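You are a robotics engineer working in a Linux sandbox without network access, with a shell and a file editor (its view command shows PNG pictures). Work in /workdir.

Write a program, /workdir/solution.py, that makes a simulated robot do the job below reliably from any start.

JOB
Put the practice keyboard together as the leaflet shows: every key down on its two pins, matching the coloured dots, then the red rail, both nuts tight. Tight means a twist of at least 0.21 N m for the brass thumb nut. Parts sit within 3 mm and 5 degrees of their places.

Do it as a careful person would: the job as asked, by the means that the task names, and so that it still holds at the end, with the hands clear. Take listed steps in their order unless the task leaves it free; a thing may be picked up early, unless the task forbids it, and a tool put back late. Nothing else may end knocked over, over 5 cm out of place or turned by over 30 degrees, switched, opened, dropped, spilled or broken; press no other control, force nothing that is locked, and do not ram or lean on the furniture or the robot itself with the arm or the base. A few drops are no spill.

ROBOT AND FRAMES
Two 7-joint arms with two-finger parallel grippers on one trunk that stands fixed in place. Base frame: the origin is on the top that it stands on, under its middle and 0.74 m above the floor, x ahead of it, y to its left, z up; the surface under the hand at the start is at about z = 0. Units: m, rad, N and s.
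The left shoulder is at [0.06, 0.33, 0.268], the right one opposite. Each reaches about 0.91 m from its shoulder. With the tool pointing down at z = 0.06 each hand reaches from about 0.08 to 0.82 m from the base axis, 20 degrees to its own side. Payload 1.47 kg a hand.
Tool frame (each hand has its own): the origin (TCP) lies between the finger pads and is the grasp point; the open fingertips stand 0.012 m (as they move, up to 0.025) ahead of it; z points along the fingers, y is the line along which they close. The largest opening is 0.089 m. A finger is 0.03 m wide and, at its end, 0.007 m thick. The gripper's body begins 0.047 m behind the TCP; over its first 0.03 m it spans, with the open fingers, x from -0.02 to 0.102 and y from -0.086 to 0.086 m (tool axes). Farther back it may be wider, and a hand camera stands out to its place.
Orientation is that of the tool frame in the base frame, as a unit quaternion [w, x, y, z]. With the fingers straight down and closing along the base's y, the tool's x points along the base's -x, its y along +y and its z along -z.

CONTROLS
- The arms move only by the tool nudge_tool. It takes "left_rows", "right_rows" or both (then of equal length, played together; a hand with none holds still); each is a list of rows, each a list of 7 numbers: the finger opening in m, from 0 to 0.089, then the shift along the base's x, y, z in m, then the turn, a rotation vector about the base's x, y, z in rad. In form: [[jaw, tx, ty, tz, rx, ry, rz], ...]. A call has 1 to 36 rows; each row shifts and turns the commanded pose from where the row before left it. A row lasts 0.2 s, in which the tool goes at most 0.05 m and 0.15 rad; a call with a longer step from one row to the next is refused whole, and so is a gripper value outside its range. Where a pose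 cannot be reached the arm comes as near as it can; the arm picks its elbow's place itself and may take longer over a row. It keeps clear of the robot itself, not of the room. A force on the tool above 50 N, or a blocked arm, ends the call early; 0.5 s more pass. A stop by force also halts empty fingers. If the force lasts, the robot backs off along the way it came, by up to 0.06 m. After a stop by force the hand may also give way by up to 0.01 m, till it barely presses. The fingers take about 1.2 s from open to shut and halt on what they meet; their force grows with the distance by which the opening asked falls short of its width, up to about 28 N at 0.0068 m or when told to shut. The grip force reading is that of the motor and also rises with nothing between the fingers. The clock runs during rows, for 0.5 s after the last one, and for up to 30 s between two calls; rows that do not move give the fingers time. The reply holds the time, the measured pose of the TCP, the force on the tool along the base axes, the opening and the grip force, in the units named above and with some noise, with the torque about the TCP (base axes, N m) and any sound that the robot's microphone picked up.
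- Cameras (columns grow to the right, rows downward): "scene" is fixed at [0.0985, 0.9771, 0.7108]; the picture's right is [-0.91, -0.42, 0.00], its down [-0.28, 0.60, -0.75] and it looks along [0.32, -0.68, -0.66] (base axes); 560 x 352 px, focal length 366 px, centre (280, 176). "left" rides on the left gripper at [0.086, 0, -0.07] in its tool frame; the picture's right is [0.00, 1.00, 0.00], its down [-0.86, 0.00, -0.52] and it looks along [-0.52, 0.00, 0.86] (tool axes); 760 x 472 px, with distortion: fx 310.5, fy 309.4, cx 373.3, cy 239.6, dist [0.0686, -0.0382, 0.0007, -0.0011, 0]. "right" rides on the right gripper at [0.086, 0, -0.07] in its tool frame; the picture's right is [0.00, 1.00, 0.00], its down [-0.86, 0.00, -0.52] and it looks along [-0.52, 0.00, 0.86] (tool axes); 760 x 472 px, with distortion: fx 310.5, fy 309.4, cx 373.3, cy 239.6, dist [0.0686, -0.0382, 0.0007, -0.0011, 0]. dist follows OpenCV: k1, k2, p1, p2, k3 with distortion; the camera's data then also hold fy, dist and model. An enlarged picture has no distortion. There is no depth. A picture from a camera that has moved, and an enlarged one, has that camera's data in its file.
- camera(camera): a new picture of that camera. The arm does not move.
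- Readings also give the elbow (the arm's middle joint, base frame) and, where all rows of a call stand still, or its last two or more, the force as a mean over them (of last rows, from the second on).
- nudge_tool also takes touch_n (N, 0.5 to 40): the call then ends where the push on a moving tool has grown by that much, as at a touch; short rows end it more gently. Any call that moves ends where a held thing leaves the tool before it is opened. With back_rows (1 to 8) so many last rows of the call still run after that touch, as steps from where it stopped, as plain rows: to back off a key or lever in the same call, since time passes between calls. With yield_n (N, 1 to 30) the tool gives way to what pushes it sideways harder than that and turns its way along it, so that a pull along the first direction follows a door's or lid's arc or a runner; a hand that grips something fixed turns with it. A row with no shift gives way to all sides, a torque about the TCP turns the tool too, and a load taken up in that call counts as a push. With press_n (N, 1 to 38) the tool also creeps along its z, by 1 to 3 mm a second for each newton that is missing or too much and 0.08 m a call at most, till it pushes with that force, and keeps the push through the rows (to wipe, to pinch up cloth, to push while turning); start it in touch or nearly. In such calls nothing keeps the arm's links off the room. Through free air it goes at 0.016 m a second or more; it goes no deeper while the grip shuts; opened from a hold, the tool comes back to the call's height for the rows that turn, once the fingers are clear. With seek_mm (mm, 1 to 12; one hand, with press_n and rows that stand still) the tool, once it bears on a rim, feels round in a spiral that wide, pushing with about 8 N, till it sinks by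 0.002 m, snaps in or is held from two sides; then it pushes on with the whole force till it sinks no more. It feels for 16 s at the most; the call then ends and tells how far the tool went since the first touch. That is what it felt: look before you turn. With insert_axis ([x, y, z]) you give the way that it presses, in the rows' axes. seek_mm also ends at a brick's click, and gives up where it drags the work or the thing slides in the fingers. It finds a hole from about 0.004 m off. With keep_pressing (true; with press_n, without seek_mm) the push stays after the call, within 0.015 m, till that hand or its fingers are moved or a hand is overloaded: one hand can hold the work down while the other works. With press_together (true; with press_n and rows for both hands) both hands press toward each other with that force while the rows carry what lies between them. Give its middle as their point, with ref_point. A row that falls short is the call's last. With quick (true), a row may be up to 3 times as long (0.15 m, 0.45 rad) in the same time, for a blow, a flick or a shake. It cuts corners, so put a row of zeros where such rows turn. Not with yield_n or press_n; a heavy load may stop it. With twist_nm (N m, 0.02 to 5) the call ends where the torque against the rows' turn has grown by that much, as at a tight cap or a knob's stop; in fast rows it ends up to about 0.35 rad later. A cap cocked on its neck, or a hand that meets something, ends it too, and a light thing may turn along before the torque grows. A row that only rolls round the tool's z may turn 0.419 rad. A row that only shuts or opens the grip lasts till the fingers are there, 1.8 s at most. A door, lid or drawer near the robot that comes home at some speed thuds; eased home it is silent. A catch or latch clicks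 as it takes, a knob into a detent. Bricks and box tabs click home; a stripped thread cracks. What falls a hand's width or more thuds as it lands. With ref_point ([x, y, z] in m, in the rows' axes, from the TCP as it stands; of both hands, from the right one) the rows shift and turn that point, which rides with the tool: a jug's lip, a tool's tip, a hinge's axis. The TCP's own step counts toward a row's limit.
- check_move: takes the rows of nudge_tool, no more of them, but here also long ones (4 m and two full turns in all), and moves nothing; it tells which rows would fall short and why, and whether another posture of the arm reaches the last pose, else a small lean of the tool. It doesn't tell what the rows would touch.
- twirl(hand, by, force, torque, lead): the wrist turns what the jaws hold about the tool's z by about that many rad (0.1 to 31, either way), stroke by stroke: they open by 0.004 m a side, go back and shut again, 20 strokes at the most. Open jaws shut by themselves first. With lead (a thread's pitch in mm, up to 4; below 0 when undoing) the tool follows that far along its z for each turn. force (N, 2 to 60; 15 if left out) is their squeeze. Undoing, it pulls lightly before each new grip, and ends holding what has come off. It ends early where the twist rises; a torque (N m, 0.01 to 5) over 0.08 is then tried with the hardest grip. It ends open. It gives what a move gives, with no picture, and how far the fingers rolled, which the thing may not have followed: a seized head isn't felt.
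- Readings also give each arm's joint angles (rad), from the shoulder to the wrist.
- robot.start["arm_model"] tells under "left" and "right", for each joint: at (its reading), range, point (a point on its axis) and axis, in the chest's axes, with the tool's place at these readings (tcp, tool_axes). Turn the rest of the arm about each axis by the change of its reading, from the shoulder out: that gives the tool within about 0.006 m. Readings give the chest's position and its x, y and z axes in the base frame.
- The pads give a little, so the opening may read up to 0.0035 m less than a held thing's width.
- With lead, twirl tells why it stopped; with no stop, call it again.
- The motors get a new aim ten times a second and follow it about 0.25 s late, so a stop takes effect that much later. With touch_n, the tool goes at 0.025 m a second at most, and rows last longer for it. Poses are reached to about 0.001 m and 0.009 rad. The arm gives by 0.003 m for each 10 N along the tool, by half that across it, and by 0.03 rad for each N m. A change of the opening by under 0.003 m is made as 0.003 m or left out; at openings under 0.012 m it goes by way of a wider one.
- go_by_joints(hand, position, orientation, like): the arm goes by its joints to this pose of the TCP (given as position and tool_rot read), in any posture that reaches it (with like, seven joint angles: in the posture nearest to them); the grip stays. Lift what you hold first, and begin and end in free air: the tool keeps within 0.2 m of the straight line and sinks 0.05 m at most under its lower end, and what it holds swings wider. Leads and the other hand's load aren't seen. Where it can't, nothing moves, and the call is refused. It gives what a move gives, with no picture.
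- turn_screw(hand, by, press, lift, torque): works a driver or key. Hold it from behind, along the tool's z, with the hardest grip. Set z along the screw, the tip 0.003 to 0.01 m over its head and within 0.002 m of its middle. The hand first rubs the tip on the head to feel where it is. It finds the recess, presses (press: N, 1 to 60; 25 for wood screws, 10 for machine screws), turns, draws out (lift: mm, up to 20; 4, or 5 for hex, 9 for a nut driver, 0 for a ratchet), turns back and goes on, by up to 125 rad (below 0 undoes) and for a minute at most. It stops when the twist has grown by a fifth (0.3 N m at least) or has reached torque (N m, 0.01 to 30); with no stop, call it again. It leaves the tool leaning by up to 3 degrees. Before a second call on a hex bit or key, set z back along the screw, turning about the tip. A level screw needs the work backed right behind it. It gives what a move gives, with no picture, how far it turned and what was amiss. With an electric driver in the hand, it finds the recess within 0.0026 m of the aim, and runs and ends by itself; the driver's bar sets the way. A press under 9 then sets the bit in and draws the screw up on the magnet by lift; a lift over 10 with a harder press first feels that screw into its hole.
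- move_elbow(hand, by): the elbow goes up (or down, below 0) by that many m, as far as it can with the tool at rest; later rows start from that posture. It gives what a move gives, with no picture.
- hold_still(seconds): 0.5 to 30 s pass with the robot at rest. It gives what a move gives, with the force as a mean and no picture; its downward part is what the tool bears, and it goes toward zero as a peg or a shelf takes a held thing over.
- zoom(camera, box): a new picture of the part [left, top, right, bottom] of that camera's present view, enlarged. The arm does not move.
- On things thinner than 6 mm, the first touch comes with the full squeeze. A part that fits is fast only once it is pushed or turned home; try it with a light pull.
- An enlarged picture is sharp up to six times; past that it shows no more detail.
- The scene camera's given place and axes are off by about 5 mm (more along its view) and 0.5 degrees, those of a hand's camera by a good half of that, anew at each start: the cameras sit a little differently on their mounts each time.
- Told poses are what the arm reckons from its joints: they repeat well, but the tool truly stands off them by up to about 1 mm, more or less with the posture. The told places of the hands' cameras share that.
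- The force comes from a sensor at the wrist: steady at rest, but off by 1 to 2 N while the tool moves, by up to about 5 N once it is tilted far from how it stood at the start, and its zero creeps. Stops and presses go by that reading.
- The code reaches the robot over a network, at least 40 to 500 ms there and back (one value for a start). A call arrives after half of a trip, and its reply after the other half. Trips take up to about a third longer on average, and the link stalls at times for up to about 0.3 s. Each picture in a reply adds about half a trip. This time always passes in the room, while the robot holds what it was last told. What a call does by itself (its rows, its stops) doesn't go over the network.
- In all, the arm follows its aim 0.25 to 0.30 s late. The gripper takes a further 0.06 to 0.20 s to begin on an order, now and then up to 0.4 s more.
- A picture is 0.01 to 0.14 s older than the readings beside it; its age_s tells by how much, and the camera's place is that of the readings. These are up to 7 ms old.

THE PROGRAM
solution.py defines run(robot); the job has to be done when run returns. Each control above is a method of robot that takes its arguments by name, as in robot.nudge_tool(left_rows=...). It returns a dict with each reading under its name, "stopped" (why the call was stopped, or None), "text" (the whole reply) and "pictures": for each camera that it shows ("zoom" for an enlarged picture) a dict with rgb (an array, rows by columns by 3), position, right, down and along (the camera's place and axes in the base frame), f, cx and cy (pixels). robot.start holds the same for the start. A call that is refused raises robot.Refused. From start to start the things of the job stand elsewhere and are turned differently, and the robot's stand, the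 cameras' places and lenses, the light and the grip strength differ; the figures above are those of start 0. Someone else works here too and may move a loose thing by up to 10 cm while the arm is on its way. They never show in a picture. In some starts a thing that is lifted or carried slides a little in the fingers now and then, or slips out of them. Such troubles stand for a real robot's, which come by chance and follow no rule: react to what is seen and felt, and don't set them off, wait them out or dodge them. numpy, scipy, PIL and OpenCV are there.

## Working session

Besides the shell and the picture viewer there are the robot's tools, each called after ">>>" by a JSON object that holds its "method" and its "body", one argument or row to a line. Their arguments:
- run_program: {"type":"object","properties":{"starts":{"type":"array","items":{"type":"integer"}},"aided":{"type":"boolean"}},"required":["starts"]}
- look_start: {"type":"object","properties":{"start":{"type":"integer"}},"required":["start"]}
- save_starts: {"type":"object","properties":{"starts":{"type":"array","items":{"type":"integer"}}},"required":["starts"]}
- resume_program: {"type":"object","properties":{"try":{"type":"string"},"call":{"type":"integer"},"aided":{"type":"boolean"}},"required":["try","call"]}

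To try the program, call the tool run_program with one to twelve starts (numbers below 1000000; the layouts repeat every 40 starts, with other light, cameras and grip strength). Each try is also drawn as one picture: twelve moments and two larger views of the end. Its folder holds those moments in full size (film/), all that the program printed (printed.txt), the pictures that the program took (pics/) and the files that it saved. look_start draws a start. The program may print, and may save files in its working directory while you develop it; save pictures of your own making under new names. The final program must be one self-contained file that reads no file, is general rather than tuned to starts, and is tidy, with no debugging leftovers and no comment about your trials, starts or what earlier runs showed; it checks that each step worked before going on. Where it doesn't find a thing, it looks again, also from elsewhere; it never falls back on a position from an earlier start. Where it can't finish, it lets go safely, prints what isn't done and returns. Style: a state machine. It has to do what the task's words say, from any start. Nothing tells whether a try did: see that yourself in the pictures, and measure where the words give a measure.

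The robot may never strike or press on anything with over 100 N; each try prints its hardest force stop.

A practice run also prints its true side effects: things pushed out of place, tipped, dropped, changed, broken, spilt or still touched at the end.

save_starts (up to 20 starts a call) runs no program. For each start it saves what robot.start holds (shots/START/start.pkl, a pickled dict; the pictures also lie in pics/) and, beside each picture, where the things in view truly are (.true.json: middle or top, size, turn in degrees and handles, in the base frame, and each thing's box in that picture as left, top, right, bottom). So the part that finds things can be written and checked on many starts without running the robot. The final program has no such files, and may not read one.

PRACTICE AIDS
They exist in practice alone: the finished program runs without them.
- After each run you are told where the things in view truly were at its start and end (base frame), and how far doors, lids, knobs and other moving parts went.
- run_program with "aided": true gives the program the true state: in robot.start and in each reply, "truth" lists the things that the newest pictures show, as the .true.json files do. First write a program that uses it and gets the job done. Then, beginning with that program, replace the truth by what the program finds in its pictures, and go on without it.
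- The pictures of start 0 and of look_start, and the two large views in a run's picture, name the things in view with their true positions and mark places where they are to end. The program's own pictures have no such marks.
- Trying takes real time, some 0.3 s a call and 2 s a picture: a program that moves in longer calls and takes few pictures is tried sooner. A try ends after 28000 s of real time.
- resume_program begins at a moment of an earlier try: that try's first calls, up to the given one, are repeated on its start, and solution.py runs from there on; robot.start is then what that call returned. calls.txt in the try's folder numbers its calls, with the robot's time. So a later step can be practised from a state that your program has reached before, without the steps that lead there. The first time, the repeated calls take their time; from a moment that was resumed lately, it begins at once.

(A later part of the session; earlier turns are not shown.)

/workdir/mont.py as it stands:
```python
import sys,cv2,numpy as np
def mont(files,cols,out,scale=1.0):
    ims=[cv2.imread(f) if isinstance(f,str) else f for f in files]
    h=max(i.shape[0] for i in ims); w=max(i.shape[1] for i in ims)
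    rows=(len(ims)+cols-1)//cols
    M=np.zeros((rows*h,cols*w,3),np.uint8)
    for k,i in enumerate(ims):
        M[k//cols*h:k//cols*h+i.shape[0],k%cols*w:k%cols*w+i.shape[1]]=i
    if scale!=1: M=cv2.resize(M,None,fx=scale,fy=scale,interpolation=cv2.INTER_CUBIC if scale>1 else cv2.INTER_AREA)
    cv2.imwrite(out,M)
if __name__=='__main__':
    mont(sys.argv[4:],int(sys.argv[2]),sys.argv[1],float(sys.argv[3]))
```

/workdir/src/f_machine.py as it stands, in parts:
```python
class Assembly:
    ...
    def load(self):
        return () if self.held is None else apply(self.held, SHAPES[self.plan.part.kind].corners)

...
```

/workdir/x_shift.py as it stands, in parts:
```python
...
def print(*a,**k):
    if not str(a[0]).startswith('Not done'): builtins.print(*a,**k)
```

>>> {"method": "run_program", "body": {
  "starts": [210,211,212,213,214,215,216,217,218,219]
}}

```text
start 210: the program ran to its end; ended at 1691 s after 754 calls; force stops 0; side effects: none; picture: runs/073_start210/film.png
truly, at the start (base frame, m): key frame middle [0.413, -0.062, 0.042], turned -94.0 degrees; white c key middle [0.323, -0.352, 0.011], turned -84.0 degrees; white d key middle [0.356, 0.185, 0.011], turned -92.0 degrees; white e key middle [0.39, -0.214, 0.011], turned -90.0 degrees; white f key middle [0.511, -0.513, 0.011], turned 80.0 degrees; white g key middle [0.374, 0.096, 0.011], turned -89.0 degrees; white a key middle [0.38, -0.291, 0.011], turned -90.0 degrees; white b key middle [0.372, 0.399, 0.011], turned -88.0 degrees; white top c key middle [0.367, 0.273, 0.011], turned -91.0 degrees; black key middle [0.416, 0.137, 0.017], turned -90.0 degrees; black key middle [0.411, 0.233, 0.017], turned -91.0 degrees; black key middle [0.36, 0.346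, 0.017], turned -96.0 degrees; black key middle [0.431, -0.253, 0.017], turned -90.0 degrees; black key middle [0.291, -0.422, 0.017], turned 86.0 degrees; key stop rail middle [0.186, -0.035, 0.007], turned -90.0 degrees; brass thumb nut middle [0.12, 0.078, 0.008], turned 20.0 degrees
truly, at the end (base frame, m): key frame middle [0.413, -0.062, 0.042], turned -94.0 degrees; white c key middle [0.425, 0.02, 0.042], turned -94.0 degrees; white d key middle [0.423, -0.004, 0.042], turned -94.0 degrees; white e key middle [0.422, -0.027, 0.042], turned -94.0 degrees; white f key middle [0.42, -0.051, 0.042], turned -94.0 degrees; white g key middle [0.417, -0.074, 0.042], turned -94.0 degrees; white a key middle [0.417, -0.098, 0.042], turned -94.0 degrees; white b key middle [0.415, -0.121, 0.042], turned -94.0 degrees; white top c key middle [0.413, -0.145, 0.042], turned -94.0 degrees; black key middle [0.448, 0.009, 0.048], turned -94.0 degrees; black key middle [0.444, -0.061, 0.048], turned -94.0 degrees; black key middle [0.44, -0.115, 0.048], turned -94.0 degrees; black key middle [0.447, -0.019, 0.048], turned -94.0 degrees; black key middle [0.442, -0.088, 0.048], turned -94.0 degrees; key stop rail middle [0.492, -0.069, 0.064], turned -94.0 degrees; brass thumb nut middle [0.501, 0.036, 0.079], turned -168.0 degrees
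While fitting thumb nut 2, a part has slipped out of the right hand.

start 211: the program ran to its end; ended at 1408 s after 666 calls; force stops 0; side effects: none; picture: runs/073_start211/film.png
truly, at the start (base frame, m): key frame middle [0.454, 0.047, 0.042], turned 87.0 degrees; white c key middle [0.34, -0.248, 0.011], turned -90.0 degrees; white d key middle [0.287, 0.278, 0.011], turned -89.0 degrees; white e key middle [0.403, -0.112, 0.011], turned -94.0 degrees; white f key middle [0.449, -0.406, 0.011], turned 70.0 degrees; white g key middle [0.34, 0.194, 0.011], turned -90.0 degrees; white a key middle [0.352, -0.199, 0.011], turned -92.0 degrees; white b key middle [0.197, 0.431, 0.011], turned -94.0 degrees; white top c key middle [0.34, 0.365, 0.011], turned -90.0 degrees; black key middle [0.358, 0.241, 0.017], turned -91.0 degrees; black key middle [0.279, 0.33, 0.017], turned -91.0 degrees; black key middle [0.36, 0.53, 0.017], turned -65.0 degrees; black key middle [0.365, -0.157, 0.017], turned -90.0 degrees; black key middle [0.259, -0.327, 0.017], turned 89.0 degrees; key stop rail middle [0.142, -0.05, 0.007], turned -99.0 degrees; brass thumb nut middle [0.078, 0.087, 0.008], turned 40.0 degrees
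truly, at the end (base frame, m): key frame middle [0.454, 0.048, 0.042], turned 87.0 degrees; white c key middle [0.444, -0.034, 0.042], turned 87.0 degrees; white d key middle [0.445, -0.011, 0.042], turned 87.0 degrees; white e key middle [0.447, 0.013, 0.042], turned 87.0 degrees; white f key middle [0.448, 0.036, 0.042], turned 87.0 degrees; white g key middle [0.449, 0.059, 0.042], turned 87.0 degrees; white a key middle [0.451, 0.083, 0.042], turned 87.0 degrees; white b key middle [0.452, 0.107, 0.042], turned 87.0 degrees; white top c key middle [0.453, 0.13, 0.042], turned 87.0 degrees; black key middle [0.42, 0.005, 0.048], turned 87.0 degrees; black key middle [0.423, 0.073, 0.048], turned 87.0 degrees; black key middle [0.423, 0.046, 0.048], turned 87.0 degrees; black key middle [0.419, -0.024, 0.048], turned 87.0 degrees; black key middle [0.425, 0.099, 0.048], turned 87.0 degrees; key stop rail middle [0.373, 0.053, 0.064], turned -93.0 degrees; brass thumb nut middle [0.38, 0.156, 0.079], turned -155.0 degrees

start 212: the program ran to its end; ended at 1755 s after 786 calls; force stops 0; side effects: none; picture: runs/073_start212/film.png
truly, at the start (base frame, m): key frame middle [0.371, -0.104, 0.042], turned -88.0 degrees; white c key middle [0.368, -0.423, 0.011], turned -93.0 degrees; white d key middle [0.39, 0.13, 0.011], turned -90.0 degrees; white e key middle [0.465, -0.262, 0.011], turned -94.0 degrees; white f key middle [0.194, -0.548, 0.011], turned -95.0 degrees; white g key middle [0.378, 0.05, 0.011], turned -91.0 degrees; white a key middle [0.351, -0.371, 0.011], turned -88.0 degrees; white b key middle [0.379, 0.343, 0.011], turned -101.0 degrees; white top c key middle [0.39, 0.215, 0.011], turned -90.0 degrees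; black key middle [0.132, 0.125, 0.017], turned -96.0 degrees; black key middle [0.416, 0.173, 0.017], turned -90.0 degrees; black key middle [0.391, 0.267, 0.017], turned -91.0 degrees; black key middle [0.424, -0.319, 0.017], turned -95.0 degrees; black key middle [0.287, -0.481, 0.017], turned -89.0 degrees; key stop rail middle [0.141, -0.069, 0.007], turned -83.0 degrees; brass thumb nut middle [0.154, 0.22, 0.008], turned -37.0 degrees
truly, at the end (base frame, m): key frame middle [0.371, -0.104, 0.042], turned -88.0 degrees; white c key middle [0.374, -0.022, 0.042], turned -88.0 degrees; white d key middle [0.375, -0.045, 0.042], turned -88.0 degrees; white e key middle [0.376, -0.069, 0.042], turned -88.0 degrees; white f key middle [0.375, -0.093, 0.042], turned -88.0 degrees; white g key middle [0.378, -0.116, 0.042], turned -88.0 degrees; white a key middle [0.378, -0.139, 0.042], turned -88.0 degrees; white b key middle [0.379, -0.163, 0.042], turned -88.0 degrees; white top c key middle [0.379, -0.186, 0.042], turned -88.0 degrees; black key middle [0.402, -0.1, 0.048], turned -87.0 degrees; black key middle [0.403, -0.127, 0.048], turned -88.0 degrees; black key middle [0.403, -0.154, 0.048], turned -88.0 degrees; black key middle [0.399, -0.03, 0.048], turned -88.0 degrees; black key middle [0.399, -0.059, 0.048], turned -88.0 degrees; key stop rail middle [0.452, -0.102, 0.064], turned 92.0 degrees; brass thumb nut middle [0.447, 0.003, 0.079], turned 140.0 degrees
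While fitting black key 3, a part has slipped out of the right hand.
While fitting black key 5, a part has slipped out of the left hand.

start 213: the program ran to its end; ended at 1344 s after 653 calls; force stops 0; side effects: none; picture: runs/073_start213/film.png
truly, at the start (base frame, m): key frame middle [0.34, -0.011, 0.042], turned -86.0 degrees; white c key middle [0.344, -0.298, 0.011], turned -88.0 degrees; white d key middle [0.323, 0.232, 0.011], turned -88.0 degrees; white e key middle [0.338, -0.173, 0.011], turned -90.0 degrees; white f key middle [0.34, -0.384, 0.011], turned -90.0 degrees; white g key middle [0.34, 0.144, 0.011], turned -90.0 degrees; white a key middle [0.381, -0.247, 0.011], turned -88.0 degrees; white b key middle [0.307, 0.468, 0.011], turned -115.0 degrees; white top c key middle [0.284, 0.316, 0.011], turned 91.0 degrees; black key middle [0.245, 0.194, 0.017], turned -91.0 degrees; black key middle [0.354, 0.274, 0.017], turned -88.0 degrees; black key middle [0.366, 0.358, 0.017], turned -90.0 degrees; black key middle [0.366, -0.207, 0.017], turned -90.0 degrees; black key middle [0.391, -0.346, 0.017], turned -93.0 degrees; key stop rail middle [0.078, -0.165, 0.007], turned -57.0 degrees; brass thumb nut middle [0.376, -0.443, 0.008], turned 163.0 degrees
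truly, at the end (base frame, m): key frame middle [0.34, -0.011, 0.042], turned -86.0 degrees; white c key middle [0.34, 0.071, 0.042], turned -86.0 degrees; white d key middle [0.342, 0.048, 0.042], turned -86.0 degrees; white e key middle [0.342, 0.024, 0.042], turned -86.0 degrees; white f key middle [0.345, 0.001, 0.042], turned -86.0 degrees; white g key middle [0.347, -0.022, 0.042], turned -86.0 degrees; white a key middle [0.348, -0.046, 0.042], turned -86.0 degrees; white b key middle [0.35, -0.069, 0.042], turned -86.0 degrees; white top c key middle [0.352, -0.093, 0.042], turned -86.0 degrees; black key middle [0.374, -0.059, 0.048], turned -86.0 degrees; black key middle [0.365, 0.064, 0.048], turned -86.0 degrees; black key middle [0.367, 0.035, 0.048], turned -86.0 degrees; black key middle [0.37, -0.006, 0.048], turned -86.0 degrees; black key middle [0.372, -0.032, 0.048], turned -86.0 degrees; key stop rail middle [0.42, -0.006, 0.064], turned 94.0 degrees; brass thumb nut middle [0.413, 0.098, 0.079], turned 164.0 degrees

start 214: the program ran to its end; ended at 1646 s after 753 calls; force stops 0; side effects: none; picture: runs/073_start214/film.png
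truly, at the start (base frame, m): key frame middle [0.38, -0.01, 0.042], turned -85.0 degrees; white c key middle [0.322, -0.296, 0.011], turned -92.0 degrees; white d key middle [0.327, 0.228, 0.011], turned -86.0 degrees; white e key middle [0.344, -0.164, 0.011], turned -90.0 degrees; white f key middle [0.338, -0.444, 0.011], turned 99.0 degrees; white g key middle [0.323, 0.155, 0.011], turned -90.0 degrees; white a key middle [0.338, -0.25, 0.011], turned -90.0 degrees; white b key middle [0.238, 0.425, 0.011], turned -86.0 degrees; white top c key middle [0.34, 0.315, 0.011], turned -90.0 degrees; black key middle [0.366, 0.187, 0.017], turned -90.0 degrees; black key middle [0.366, 0.273, 0.017], turned -90.0 degrees; black key middle [0.354, 0.368, 0.017], turned -84.0 degrees; black key middle [0.369, -0.197, 0.017], turned -90.0 degrees; black key middle [0.334, -0.351, 0.017], turned -92.0 degrees; key stop rail middle [0.172, -0.01, 0.007], turned -95.0 degrees; brass thumb nut middle [0.116, 0.048, 0.008], turned -78.0 degrees
truly, at the end (base frame, m): key frame middle [0.379, -0.01, 0.042], turned -85.0 degrees; white c key middle [0.378, 0.072, 0.042], turned -85.0 degrees; white d key middle [0.38, 0.049, 0.042], turned -85.0 degrees; white e key middle [0.383, 0.025, 0.042], turned -85.0 degrees; white f key middle [0.384, 0.002, 0.042], turned -85.0 degrees; white g key middle [0.386, -0.021, 0.042], turned -85.0 degrees; white a key middle [0.388, -0.045, 0.042], turned -85.0 degrees; white b key middle [0.39, -0.068, 0.042], turned -85.0 degrees; white top c key middle [0.392, -0.092, 0.042], turned -85.0 degrees; black key middle [0.403, 0.065, 0.048], turned -85.0 degrees; black key middle [0.406, 0.037, 0.048], turned -85.0 degrees; black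 key middle [0.414, -0.057, 0.048], turned -85.0 degrees; black key middle [0.409, -0.004, 0.048], turned -85.0 degrees; black key middle [0.412, -0.031, 0.048], turned -85.0 degrees; brass thumb nut middle [0.468, -0.107, 0.079], turned -110.0 degrees; tall valve middle [0.24, -0.565, 0.057], turned -90.0 degrees
While fitting black key 4, a part has slipped out of the right hand.

start 215: the program ran to its end; ended at 1350 s after 652 calls; force stops 0; side effects: none; picture: runs/073_start215/film.png
truly, at the start (base frame, m): key frame middle [0.448, 0.134, 0.042], turned -91.0 degrees; white c key middle [0.361, -0.145, 0.011], turned -90.0 degrees; white d key middle [0.313, 0.382, 0.011], turned -91.0 degrees; white e key middle [0.387, -0.014, 0.011], turned -88.0 degrees; white f key middle [0.471, -0.258, 0.011], turned -90.0 degrees; white g key middle [0.393, 0.297, 0.011], turned -91.0 degrees; white a key middle [0.357, -0.093, 0.011], turned -91.0 degrees; white b key middle [0.371, 0.554, 0.011], turned -88.0 degrees; white top c key middle [0.381, 0.497, 0.011], turned -84.0 degrees; black key middle [0.422, 0.342, 0.017], turned -90.0 degrees; black key middle [0.4, 0.437, 0.017], turned -84.0 degrees; black key middle [0.366, 0.638, 0.017], turned -100.0 degrees; black key middle [0.415, -0.057, 0.017], turned -90.0 degrees; black key middle [0.483, -0.19, 0.017], turned -86.0 degrees; key stop rail middle [0.255, 0.145, 0.007], turned -88.0 degrees; brass thumb nut middle [0.165, 0.104, 0.008], turned 39.0 degrees
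truly, at the end (base frame, m): key frame middle [0.448, 0.134, 0.042], turned -91.0 degrees; white c key middle [0.456, 0.216, 0.042], turned -91.0 degrees; white d key middle [0.455, 0.192, 0.042], turned -91.0 degrees; white e key middle [0.454, 0.169, 0.042], turned -91.0 degrees; white f key middle [0.453, 0.145, 0.042], turned -91.0 degrees; white g key middle [0.453, 0.122, 0.042], turned -91.0 degrees; white a key middle [0.453, 0.098, 0.042], turned -91.0 degrees; white b key middle [0.452, 0.075, 0.042], turned -91.0 degrees; white top c key middle [0.452, 0.052, 0.042], turned -91.0 degrees; black key middle [0.48, 0.206, 0.048], turned -91.0 degrees; black key middle [0.48, 0.177, 0.048], turned -92.0 degrees; black key middle [0.478, 0.11, 0.048], turned -92.0 degrees; black key middle [0.478, 0.137, 0.048], turned -91.0 degrees; black key middle [0.478, 0.083, 0.048], turned -91.0 degrees; key stop rail middle [0.528, 0.132, 0.064], turned -91.0 degrees; brass thumb nut middle [0.53, 0.236, 0.079], turned 29.0 degrees

start 216: the program ran to its end; ended at 1092 s after 599 calls; force stops 0; side effects: kb nut1 is still touched; picture: runs/073_start216/film.png
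truly, at the start (base frame, m): key frame middle [0.414, 0.094, 0.042], turned -86.0 degrees; white c key middle [0.472, -0.22, 0.011], turned -94.0 degrees; white d key middle [0.39, 0.33, 0.011], turned -90.0 degrees; white e key middle [0.411, -0.076, 0.011], turned 91.0 degrees; white f key middle [0.433, -0.285, 0.011], turned -92.0 degrees; white g key middle [0.209, 0.427, 0.011], turned -96.0 degrees; white a key middle [0.481, -0.158, 0.011], turned -85.0 degrees; white b key middle [0.369, 0.5, 0.011], turned -90.0 degrees; white top c key middle [0.161, 0.16, 0.011], turned -2.0 degrees; black key middle [0.383, 0.252, 0.017], turned -90.0 degrees; black key middle [0.416, 0.365, 0.017], turned -88.0 degrees; black key middle [0.383, 0.583, 0.017], turned -87.0 degrees; black key middle [0.218, -0.188, 0.017], turned -15.0 degrees; black key middle [0.522, -0.365, 0.017], turned 77.0 degrees; key stop rail middle [0.224, 0.099, 0.007], turned -87.0 degrees; brass thumb nut middle [0.224, 0.282, 0.008], turned -68.0 degrees
truly, at the end (base frame, m): key frame middle [0.414, 0.094, 0.042], turned -86.0 degrees; white c key middle [0.414, 0.177, 0.042], turned -86.0 degrees; white d key middle [0.416, 0.153, 0.042], turned -86.0 degrees; white e key middle [0.417, 0.13, 0.042], turned -86.0 degrees; white f key middle [0.418, 0.106, 0.042], turned -86.0 degrees; white g key middle [0.42, 0.083, 0.042], turned -86.0 degrees; white a key middle [0.422, 0.059, 0.042], turned -86.0 degrees; white b key middle [0.424, 0.035, 0.042], turned -86.0 degrees; white top c key middle [0.425, 0.013, 0.042], turned -86.0 degrees; black key middle [0.444, 0.1, 0.048], turned -86.0 degrees; black key middle [0.439, 0.169, 0.048], turned -86.0 degrees; black key middle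 [0.441, 0.14, 0.048], turned -87.0 degrees; black key middle [0.446, 0.072, 0.048], turned -87.0 degrees; black key middle [0.447, 0.046, 0.048], turned -86.0 degrees; key stop rail middle [0.493, 0.1, 0.064], turned -86.0 degrees; brass thumb nut middle [0.224, 0.282, 0.008], turned -68.0 degrees
While fitting white key top C, a part has slipped out of the left hand.
A hand could not be moved clear.
Not done: thumb nut 1
Not done: thumb nut 2

start 217: the program ran to its end; ended at 1582 s after 709 calls; force stops 0; side effects: none; picture: runs/073_start217/film.png
truly, at the start (base frame, m): key frame middle [0.421, -0.203, 0.042], turned -91.0 degrees; white c key middle [0.39, -0.498, 0.011], turned -90.0 degrees; white d key middle [0.104, 0.047, 0.011], turned 174.0 degrees; white e key middle [0.438, -0.377, 0.011], turned -92.0 degrees; white f key middle [0.449, -0.574, 0.011], turned -76.0 degrees; white g key middle [0.39, -0.056, 0.011], turned -90.0 degrees; white a key middle [0.481, -0.433, 0.011], turned 84.0 degrees; white b key middle [0.288, 0.19, 0.011], turned -88.0 degrees; white top c key middle [0.374, 0.118, 0.011], turned -85.0 degrees; black key middle [0.343, 0.028, 0.017], turned -84.0 degrees; black key middle [0.416, 0.073, 0.017], turned -90.0 degrees; black key middle [0.298, 0.262, 0.017], turned 85.0 degrees; black key middle [0.21, -0.528, 0.017], turned -174.0 degrees; black key middle [0.385, -0.699, 0.017], turned -89.0 degrees; key stop rail middle [0.224, -0.218, 0.007], turned -83.0 degrees; brass thumb nut middle [0.16, -0.285, 0.008], turned -37.0 degrees
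truly, at the end (base frame, m): key frame middle [0.421, -0.203, 0.042], turned -91.0 degrees; white c key middle [0.428, -0.121, 0.042], turned -91.0 degrees; white d key middle [0.428, -0.144, 0.042], turned -91.0 degrees; white e key middle [0.427, -0.168, 0.042], turned -91.0 degrees; white f key middle [0.427, -0.191, 0.042], turned -91.0 degrees; white g key middle [0.426, -0.215, 0.042], turned -91.0 degrees; white a key middle [0.425, -0.238, 0.042], turned -92.0 degrees; white b key middle [0.425, -0.262, 0.042], turned -91.0 degrees; white top c key middle [0.425, -0.285, 0.042], turned -91.0 degrees; black key middle [0.453, -0.159, 0.048], turned -91.0 degrees; black key middle [0.451, -0.2, 0.048], turned -91.0 degrees; black key middle [0.452, -0.227, 0.048], turned -91.0 degrees; black key middle [0.452, -0.131, 0.048], turned -91.0 degrees; black key middle [0.45, -0.254, 0.048], turned -91.0 degrees; key stop rail middle [0.5, -0.204, 0.064], turned -91.0 degrees; brass thumb nut middle [0.503, -0.101, 0.079], turned 8.0 degrees

start 218: the program ran to its end; ended at 1358 s after 650 calls; force stops 0; side effects: none; picture: runs/073_start218/film.png
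truly, at the start (base frame, m): key frame middle [0.416, -0.133, 0.042], turned -74.0 degrees; white c key middle [0.302, -0.406, 0.011], turned -89.0 degrees; white d key middle [0.374, 0.139, 0.011], turned -91.0 degrees; white e key middle [0.222, -0.568, 0.011], turned -86.0 degrees; white f key middle [0.347, -0.484, 0.011], turned -89.0 degrees; white g key middle [0.39, 0.044, 0.011], turned -90.0 degrees; white a key middle [0.371, -0.355, 0.011], turned -87.0 degrees; white b key middle [0.312, 0.372, 0.011], turned 64.0 degrees; white top c key middle [0.39, 0.215, 0.011], turned -90.0 degrees; black key middle [0.381, 0.086, 0.017], turned -92.0 degrees; black key middle [0.42, 0.175, 0.017], turned 89.0 degrees; black key middle [0.412, 0.266, 0.017], turned -86.0 degrees; black key middle [0.445, -0.311, 0.017], turned -90.0 degrees; black key middle [0.416, -0.441, 0.017], turned -90.0 degrees; key stop rail middle [0.121, 0.105, 0.007], turned 88.0 degrees; brass thumb nut middle [0.166, -0.057, 0.008], turned 41.0 degrees
truly, at the end (base frame, m): key frame middle [0.416, -0.133, 0.042], turned -75.0 degrees; white c key middle [0.399, -0.053, 0.042], turned -75.0 degrees; white d key middle [0.405, -0.075, 0.042], turned -74.0 degrees; white e key middle [0.412, -0.098, 0.042], turned -74.0 degrees; white f key middle [0.418, -0.121, 0.042], turned -75.0 degrees; white g key middle [0.425, -0.143, 0.042], turned -74.0 degrees; white a key middle [0.431, -0.166, 0.042], turned -74.0 degrees; white b key middle [0.436, -0.189, 0.042], turned -75.0 degrees; white top c key middle [0.443, -0.211, 0.042], turned -74.0 degrees; black key middle [0.444, -0.122, 0.048], turned -74.0 degrees; black key middle [0.459, -0.174, 0.048], turned -75.0 degrees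; black key middle [0.452, -0.147, 0.048], turned -74.0 degrees; black key middle [0.425, -0.055, 0.048], turned -75.0 degrees; black key middle [0.433, -0.082, 0.048], turned -75.0 degrees; key stop rail middle [0.493, -0.113, 0.064], turned 105.0 degrees; brass thumb nut middle [0.465, -0.012, 0.079], turned 30.0 degrees

start 219: the program ran to its end; ended at 1354 s after 699 calls; force stops 0; side effects: none; picture: runs/073_start219/film.png
truly, at the start (base frame, m): key frame middle [0.402, -0.11, 0.042], turned -90.0 degrees; white c key middle [0.412, -0.394, 0.011], turned -90.0 degrees; white d key middle [0.39, 0.13, 0.011], turned -90.0 degrees; white e key middle [0.398, -0.27, 0.011], turned -89.0 degrees; white f key middle [0.39, -0.484, 0.011], turned -90.0 degrees; white g key middle [0.317, 0.05, 0.011], turned 93.0 degrees; white a key middle [0.414, -0.348, 0.011], turned -91.0 degrees; white b key middle [0.358, 0.411, 0.011], turned 75.0 degrees; white top c key middle [0.39, 0.215, 0.011], turned -90.0 degrees; black key middle [0.414, 0.092, 0.017], turned -91.0 degrees; black key middle [0.416, 0.173, 0.017], turned -90.0 degrees; black key middle [0.249, 0.287, 0.017], turned 106.0 degrees; black key middle [0.416, -0.307, 0.017], turned -90.0 degrees; black key middle [0.421, -0.429, 0.017], turned -89.0 degrees; key stop rail middle [0.134, -0.188, 0.007], turned 138.0 degrees; brass thumb nut middle [0.203, 0.0, 0.008], turned -8.0 degrees
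truly, at the end (base frame, m): key frame middle [0.402, -0.11, 0.042], turned -90.0 degrees; white c key middle [0.407, -0.028, 0.042], turned -90.0 degrees; white d key middle [0.407, -0.051, 0.042], turned -90.0 degrees; white e key middle [0.408, -0.075, 0.042], turned -90.0 degrees; white f key middle [0.407, -0.098, 0.042], turned -90.0 degrees; white g key middle [0.408, -0.122, 0.042], turned -90.0 degrees; white a key middle [0.407, -0.145, 0.042], turned -90.0 degrees; white b key middle [0.407, -0.169, 0.042], turned -90.0 degrees; white top c key middle [0.408, -0.192, 0.042], turned -90.0 degrees; black key middle [0.434, -0.107, 0.048], turned -90.0 degrees; black key middle [0.433, -0.134, 0.048], turned -90.0 degrees; black key middle [0.433, -0.161, 0.048], turned -90.0 degrees; black key middle [0.433, -0.038, 0.048], turned -90.0 degrees; black key middle [0.434, -0.065, 0.048], turned -90.0 degrees; key stop rail middle [0.482, -0.111, 0.064], turned -90.0 degrees; brass thumb nut middle [0.482, -0.214, 0.079], turned -66.0 degrees
```

```bash
cd /workdir
cmp solution.py final_073.py && echo "solution = final_073"; ls runs/073_start216/pics | grep png | tail -12 | tr '\n' ' '; echo; tail -130 runs/073_start216/calls.txt | awk '{printf "%s:%s:%s ", $1,$2,substr($4,1,3)}'
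```

```text
solution = final_073
516_right.png 518_right.png 520_right.png 525_right.png 533_left.png 537_left.png 542_left.png 544_left.png 547_left.png 552_left.png 557_left.png 561_left.png 
470:926.8:nud 471:928.5:nud 472:928.6:cam 473:933.4:nud 474:934.8:nud 475:940.1:nud 476:941.6:go_ 477:941.8:che 478:945.7:nud 479:945.9:cam 480:947.7:che 481:949.2:nud 482:954.3:nud 483:954.4:cam 484:958.1:nud 485:959.5:nud 486:961.0:nud 487:963.5:nud 488:963.6:cam 489:966.3:nud 490:966.4:cam 491:974.5:nud 492:981.1:nud 493:981.3:cam 494:983.7:nud 495:985.2:nud 496:986.2:nud 497:987.9:nud 498:988.1:cam 499:991.1:che 500:991.3:che 501:994.6:nud 502:994.8:cam 503:995.6:che 504:997.3:nud 505:1002.4:nud 506:1002.5:cam 507:1006.2:nud 508:1007.9:nud 509:1009.2:nud 510:1010.2:nud 511:1011.1:nud 512:1012.0:nud 513:1012.9:nud 514:1013.8:nud 515:1014.9:nud 516:1015.7:nud 517:1016.6:nud 518:1017.5:nud 519:1018.4:nud 520:1019.5:nud 521:1020.4:nud 522:1021.2:nud 523:1022.1:nud 524:1023.0:nud 525:1024.1:nud 526:1025.0:nud 527:1025.8:nud 528:1026.7:nud 529:1027.6:nud 530:1028.7:nud 531:1029.6:nud 532:1030.5:nud 533:1031.3:nud 534:1032.2:nud 535:1033.3:nud 536:1034.2:nud 537:1035.1:nud 538:1035.9:nud 539:1036.8:nud 540:1037.9:nud 541:1038.8:nud 542:1039.7:nud 543:1040.5:nud 544:1041.4:nud 545:1042.5:nud 546:1043.4:nud 547:1044.3:nud 548:1045.2:nud 549:1046.0:nud 550:1047.1:nud 551:1048.0:nud 552:1048.9:nud 553:1049.8:nud 554:1050.7:nud 555:1051.7:nud 556:1052.6:nud 557:1053.5:nud 558:1054.4:nud 559:1055.3:nud 560:1056.3:nud 561:1057.2:nud 562:1058.1:nud 563:1059.0:nud 564:1059.9:nud 565:1061.0:nud 566:1061.8:nud 567:1062.7:nud 568:1063.6:nud 569:1064.5:nud 570:1065.6:nud 571:1066.5:nud 572:1067.3:nud 573:1068.2:nud 574:1069.1:nud 575:1070.2:nud 576:1071.0:nud 577:1071.9:nud 578:1072.8:nud 579:1073.7:nud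 580:1074.6:nud 581:1075.5:nud 582:1076.5:nud 583:1077.4:nud 584:1078.3:nud 585:1079.2:nud 586:1080.1:nud 587:1081.2:nud 588:1082.0:nud 589:1082.9:nud 590:1083.8:nud 591:1084.7:nud 592:1085.8:nud 593:1086.7:nud 594:1087.5:nud 595:1088.4:nud 596:1089.3:nud 597:1090.4:nud 598:1091.3:nud 599:1092.1:nud 
```

View /workdir/runs/073_start216/film.png

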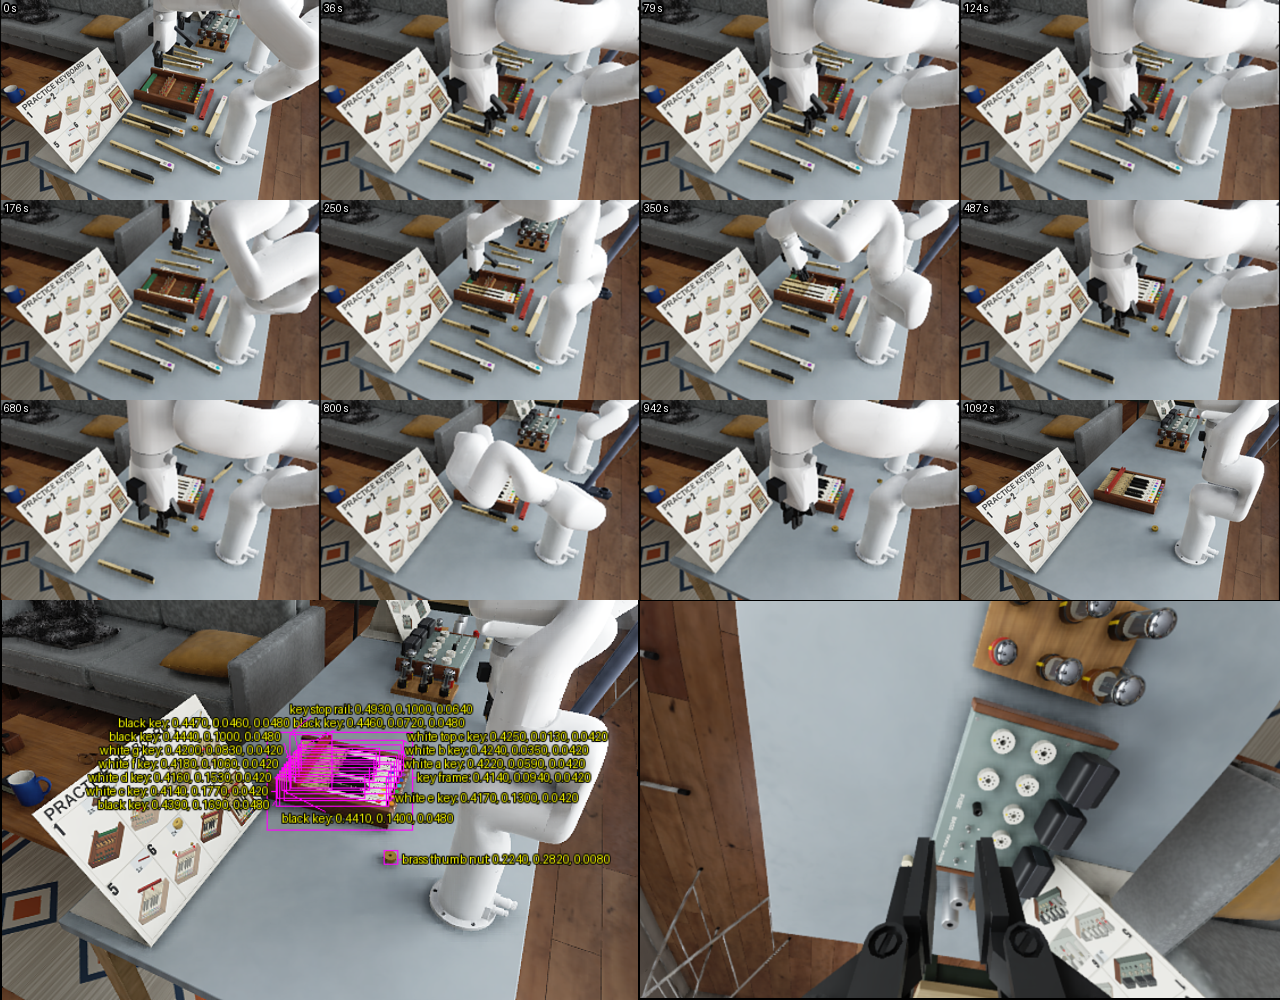

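```bash
cd /workdir && python3 - <<'E'
import cv2,json
from mont import mont
ims=[]
for n in ['557_left','561_left']:
    im=cv2.imread(f'runs/073_start216/pics/{n}.png'); cv2.putText(im,n,(5,25),0,.9,(0,255,255),2); ims.append(im)
    j=json.load(open(f'runs/073_start216/pics/{n}.json')); print(n,j['position'],j['along'],j['down'])
mont(ims,2,'v/a.png',.8)
E
cat > solution.py <<'E'
import numpy as np
def run(robot):
    s=robot.start
    print({k:s[k] for k in s if k.startswith('left_')})
    print(s['text'][-300:])
    w=0.0
    for name,row in dict(up=[0,0,.03],up_small=[0,0,.004],up_fwd=[.02,0,.02],fwd=[.02,0,0],left=[0,.02,0],right=[0,-.02,0],up_left=[0,.015,.02],up_right=[0,-.015,.02],back=[-.02,0,0]).items():
        r=robot.check_move(left_rows=[[w,*row,0,0,0]]*3)
        print(name,r['text'][:330].replace('\n',' '))
    r=robot.nudge_tool(left_rows=[[w,0,0,.03,0,0,0]]*2)
    print(r['stopped'],[l for l in r['text'].split('\n') if not l.startswith(('right_','chest'))])
E
```

```text
557_left [0.0559, -0.1464, 0.2601] [0.2284, 0.004, -0.9736] [0.9736, -0.0018, 0.2284]
561_left [0.036, -0.1782, 0.1496] [0.4729, 0.1885, -0.8608] [0.8018, 0.3128, 0.5091]
```

View /workdir/v/a.png

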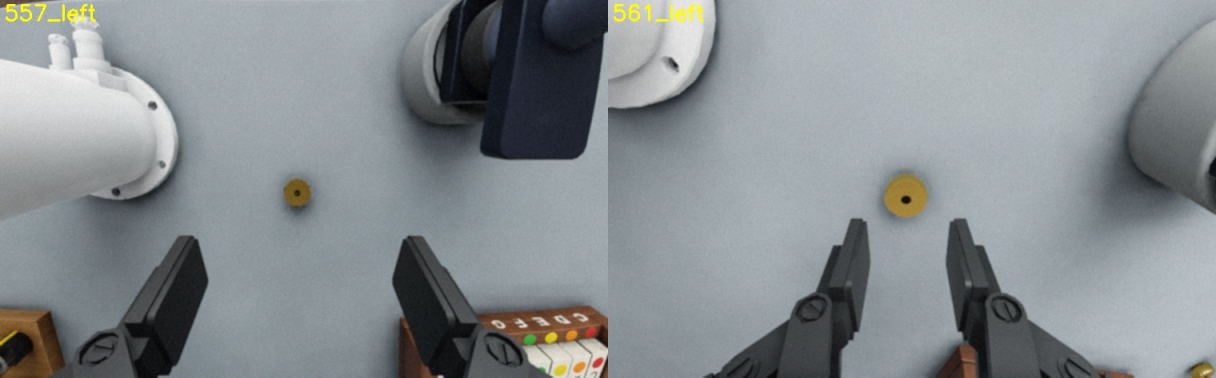

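>>> {"method": "resume_program", "body": {
  "try": "073_start216",
  "call": 508
}}

```text
start 216: the program ran to its end; ended at 1010 s after 10 calls; force stops 0; side effects: kb nut1 is still touched; picture: runs/074_start216/film.png
truly, at the start (base frame, m): key frame middle [0.414, 0.094, 0.042], turned -86.0 degrees; white c key middle [0.472, -0.22, 0.011], turned -94.0 degrees; white d key middle [0.39, 0.33, 0.011], turned -90.0 degrees; white e key middle [0.411, -0.076, 0.011], turned 91.0 degrees; white f key middle [0.433, -0.285, 0.011], turned -92.0 degrees; white g key middle [0.209, 0.427, 0.011], turned -96.0 degrees; white a key middle [0.481, -0.158, 0.011], turned -85.0 degrees; white b key middle [0.369, 0.5, 0.011], turned -90.0 degrees; white top c key middle [0.161, 0.16, 0.011], turned -2.0 degrees; black key middle [0.383, 0.252, 0.017], turned -90.0 degrees; black key middle [0.416, 0.365, 0.017], turned -88.0 degrees; black key middle [0.383, 0.583, 0.017], turned -87.0 degrees; black key middle [0.218, -0.188, 0.017], turned -15.0 degrees; black key middle [0.522, -0.365, 0.017], turned 77.0 degrees; key stop rail middle [0.224, 0.099, 0.007], turned -87.0 degrees; brass thumb nut middle [0.224, 0.282, 0.008], turned -68.0 degrees
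truly, at the end (base frame, m): key frame middle [0.414, 0.094, 0.042], turned -86.0 degrees; white c key middle [0.414, 0.177, 0.042], turned -86.0 degrees; white d key middle [0.416, 0.153, 0.042], turned -86.0 degrees; white e key middle [0.417, 0.13, 0.042], turned -86.0 degrees; white f key middle [0.418, 0.106, 0.042], turned -86.0 degrees; white g key middle [0.42, 0.083, 0.042], turned -86.0 degrees; white a key middle [0.422, 0.059, 0.042], turned -86.0 degrees; white b key middle [0.424, 0.035, 0.042], turned -86.0 degrees; white top c key middle [0.425, 0.013, 0.042], turned -86.0 degrees; black key middle [0.444, 0.1, 0.048], turned -86.0 degrees; black key middle [0.439, 0.169, 0.048], turned -86.0 degrees; black key middle [0.441, 0.14, 0.048], turned -87.0 degrees; black key middle [0.446, 0.072, 0.048], turned -87.0 degrees; black key middle [0.447, 0.046, 0.048], turned -86.0 degrees; key stop rail middle [0.493, 0.1, 0.064], turned -86.0 degrees; brass thumb nut middle [0.224, 0.282, 0.008], turned -68.0 degrees
{'left_position': [0.1153, -0.1479, 0.0296], 'left_tool_rot': [-0.005, -0.19, 0.982, 0.001], 'left_force': [-0.7, 0.3, 0.6], 'left_mean force': [-0.6, 0.25, 0.58], 'left_ft_torque': [-0.07, -0.11, -0.01], 'left_gripper_width': 0.0268, 'left_gripper_force': 27.7, 'left_joint angles': [1.581, 0.372, -0.126, 2.199, 0.099, 0.576, -1.381], 'left_elbow': [0.065, 0.1751, 0.5219]}
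t_gripper_force: 0.1
right_joint angles: [0.389, -0.862, -0.817, 2.004, -0.604, 1.768, -2.196]
right_elbow: [-0.1098, -0.4408, 0.4859]
left joints allow a turn about the tool's z of: [2.443, -4.538]
chest position: [0.0001, 0.0, 0.2679]
chest axes: [[1.0, 0.0, 0.0], [0.0, 1.0, 0.0], [0.0, 0.0, 1.0]]
up every row is in reach
up_small every row is in reach
up_fwd every row is in reach
fwd every row is in reach
left every row is in reach
right every row is in reach
up_left every row is in reach
up_right every row is in reach
back every row is in reach
None ['t: 1010.3', 'left_position: [0.1162, -0.1476, 0.0899]', 'left_tool_rot: [-0.005, -0.19, 0.982, 0.001]', 'left_force: [-0.6, 0.2, -0.2]', 'left_ft_torque: [-0.03, -0.08, -0.02]', 'left_gripper_width: 0.0268', 'left_gripper_force: 27.5', 'left_joint angles: [1.574, 0.236, -0.127, 2.18, 0.058, 0.731, -1.351]', 'left_elbow: [0.066, 0.2111, 0.5409]', "left joints allow a turn about the tool's z of: [1.745, -4.887]"]
```

```bash
cd /workdir
cat > solution.py <<'E'
import numpy as np
def run(robot):
    def show(tag,r): print(tag,r['stopped'],r['left_position'],r['left_joint angles'],r['left_elbow'],r['left_force'],[l[:260] for l in r['text'].split('\n') if not l.startswith(('right_','left_','chest','t:','left joints','right joints'))])
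    def checks():
        for name,row in dict(up=[0,0,.02,0,0,0],down=[0,0,-.02,0,0,0],up_fwd=[.02,0,.02,0,0,0],fwd=[.02,0,0,0,0,0],left=[0,.02,0,0,0,0],right=[0,-.02,0,0,0,0],back=[-.02,0,0,0,0,0],yawp=[0,0,0,0,0,.1],yawm=[0,0,0,0,0,-.1]).items():
            print('  ',name,robot.check_move(left_rows=[[0.,*row]]*3)['text'][:150].replace('\n',' '))
    show('lift',robot.nudge_tool(left_rows=[[0.,0,0,.0468,0,0,0]]*3+[[0.,0,0,0,0,0,0]]))
    checks()
    show('up',robot.nudge_tool(left_rows=[[0.,0,0,.015,0,0,0]]*2))
    show('up_fwd',robot.nudge_tool(left_rows=[[0.,.04,0,.01,0,0,0]]*3))
    checks()
E
```

```text
(no output)
```

>>> {"method": "resume_program", "body": {
  "try": "073_start216",
  "call": 508
}}

```text
start 216: the program ran to its end; ended at 1014 s after 21 calls; force stops 0; side effects: kb nut1 is still touched; picture: runs/075_start216/film.png
truly, at the start (base frame, m): key frame middle [0.414, 0.094, 0.042], turned -86.0 degrees; white c key middle [0.472, -0.22, 0.011], turned -94.0 degrees; white d key middle [0.39, 0.33, 0.011], turned -90.0 degrees; white e key middle [0.411, -0.076, 0.011], turned 91.0 degrees; white f key middle [0.433, -0.285, 0.011], turned -92.0 degrees; white g key middle [0.209, 0.427, 0.011], turned -96.0 degrees; white a key middle [0.481, -0.158, 0.011], turned -85.0 degrees; white b key middle [0.369, 0.5, 0.011], turned -90.0 degrees; white top c key middle [0.161, 0.16, 0.011], turned -2.0 degrees; black key middle [0.383, 0.252, 0.017], turned -90.0 degrees; black key middle [0.416, 0.365, 0.017], turned -88.0 degrees; black key middle [0.383, 0.583, 0.017], turned -87.0 degrees; black key middle [0.218, -0.188, 0.017], turned -15.0 degrees; black key middle [0.522, -0.365, 0.017], turned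 77.0 degrees; key stop rail middle [0.224, 0.099, 0.007], turned -87.0 degrees; brass thumb nut middle [0.224, 0.282, 0.008], turned -68.0 degrees
truly, at the end (base frame, m): key frame middle [0.414, 0.094, 0.042], turned -86.0 degrees; white c key middle [0.414, 0.177, 0.042], turned -86.0 degrees; white d key middle [0.416, 0.153, 0.042], turned -86.0 degrees; white e key middle [0.417, 0.13, 0.042], turned -86.0 degrees; white f key middle [0.418, 0.106, 0.042], turned -86.0 degrees; white g key middle [0.42, 0.083, 0.042], turned -86.0 degrees; white a key middle [0.422, 0.059, 0.042], turned -86.0 degrees; white b key middle [0.424, 0.035, 0.042], turned -86.0 degrees; white top c key middle [0.425, 0.013, 0.042], turned -86.0 degrees; black key middle [0.444, 0.1, 0.048], turned -86.0 degrees; black key middle [0.439, 0.169, 0.048], turned -86.0 degrees; black key middle [0.441, 0.14, 0.048], turned -87.0 degrees; black key middle [0.446, 0.072, 0.048], turned -87.0 degrees; black key middle [0.447, 0.046, 0.048], turned -86.0 degrees; key stop rail middle [0.493, 0.1, 0.064], turned -86.0 degrees; brass thumb nut middle [0.224, 0.282, 0.008], turned -68.0 degrees
lift None [0.1166, -0.1483, 0.1667] [1.56, 0.108, -0.113, 2.096, 0.028, 0.939, -1.328] [0.067, 0.2471, 0.5539] [-0.9, 0.0, -0.2] []
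   up left hand would fall short: row 1, 2, 3 (row 1: the arm would meet the other arm; short by 0.02 m and 0.0 rad; another posture of the arm reaches the 
   down every row is in reach
   up_fwd left hand would fall short: row 1, 2, 3 (row 1: the arm would meet the other arm; short by 0.028 m and 0.0 rad; another posture of the arm reaches the
   fwd left hand would fall short: row 1, 2, 3 (row 1: the arm would meet the other arm; short by 0.02 m and 0.0 rad; another posture of the arm reaches the 
   left every row is in reach
   right left hand would fall short: row 1, 2, 3 (row 1: the arm would meet the other arm; short by 0.02 m and 0.0 rad; no clear posture reaches the last pose 
   back every row is in reach
   yawp left hand would fall short: row 1, 2, 3 (row 1: the arm would meet the other arm; short by 0.0 m and 0.105 rad; no clear posture reaches the last pose
   yawm every row is in reach
up None [0.1163, -0.148, 0.1675] [1.56, 0.106, -0.113, 2.096, 0.026, 0.941, -1.328] [0.067, 0.2471, 0.5539] [-0.9, -0.1, -0.2] ['left hand out of reach, approached as far as the arm can: row 1 (row 1: the arm would meet the other arm; short by 0.015 m and 0.0 rad)']
up_fwd None [0.1163, -0.148, 0.1675] [1.56, 0.106, -0.113, 2.096, 0.026, 0.941, -1.328] [0.067, 0.2471, 0.5539] [-0.8, -0.1, -0.2] ['left hand out of reach, approached as far as the arm can: row 1 (row 1: the arm would meet the other arm; short by 0.041 m and 0.0 rad)']
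   up left hand would fall short: row 1, 2, 3 (row 1: the arm would meet the other arm; short by 0.02 m and 0.0 rad; another posture of the arm reaches the 
   down every row is in reach
   up_fwd left hand would fall short: row 1, 2, 3 (row 1: the arm would meet the other arm; short by 0.028 m and 0.0 rad; another posture of the arm reaches the
   fwd left hand would fall short: row 1, 2, 3 (row 1: the arm would meet the other arm; short by 0.02 m and 0.0 rad; another posture of the arm reaches the 
   left every row is in reach
   right left hand would fall short: row 1, 2, 3 (row 1: the arm would meet the other arm; short by 0.02 m and 0.0 rad; no clear posture reaches the last pose 
   back every row is in reach
   yawp left hand would fall short: row 1, 2, 3 (row 1: the arm would meet the other arm; short by 0.0 m and 0.105 rad; no clear posture reaches the last pose
   yawm every row is in reach
```

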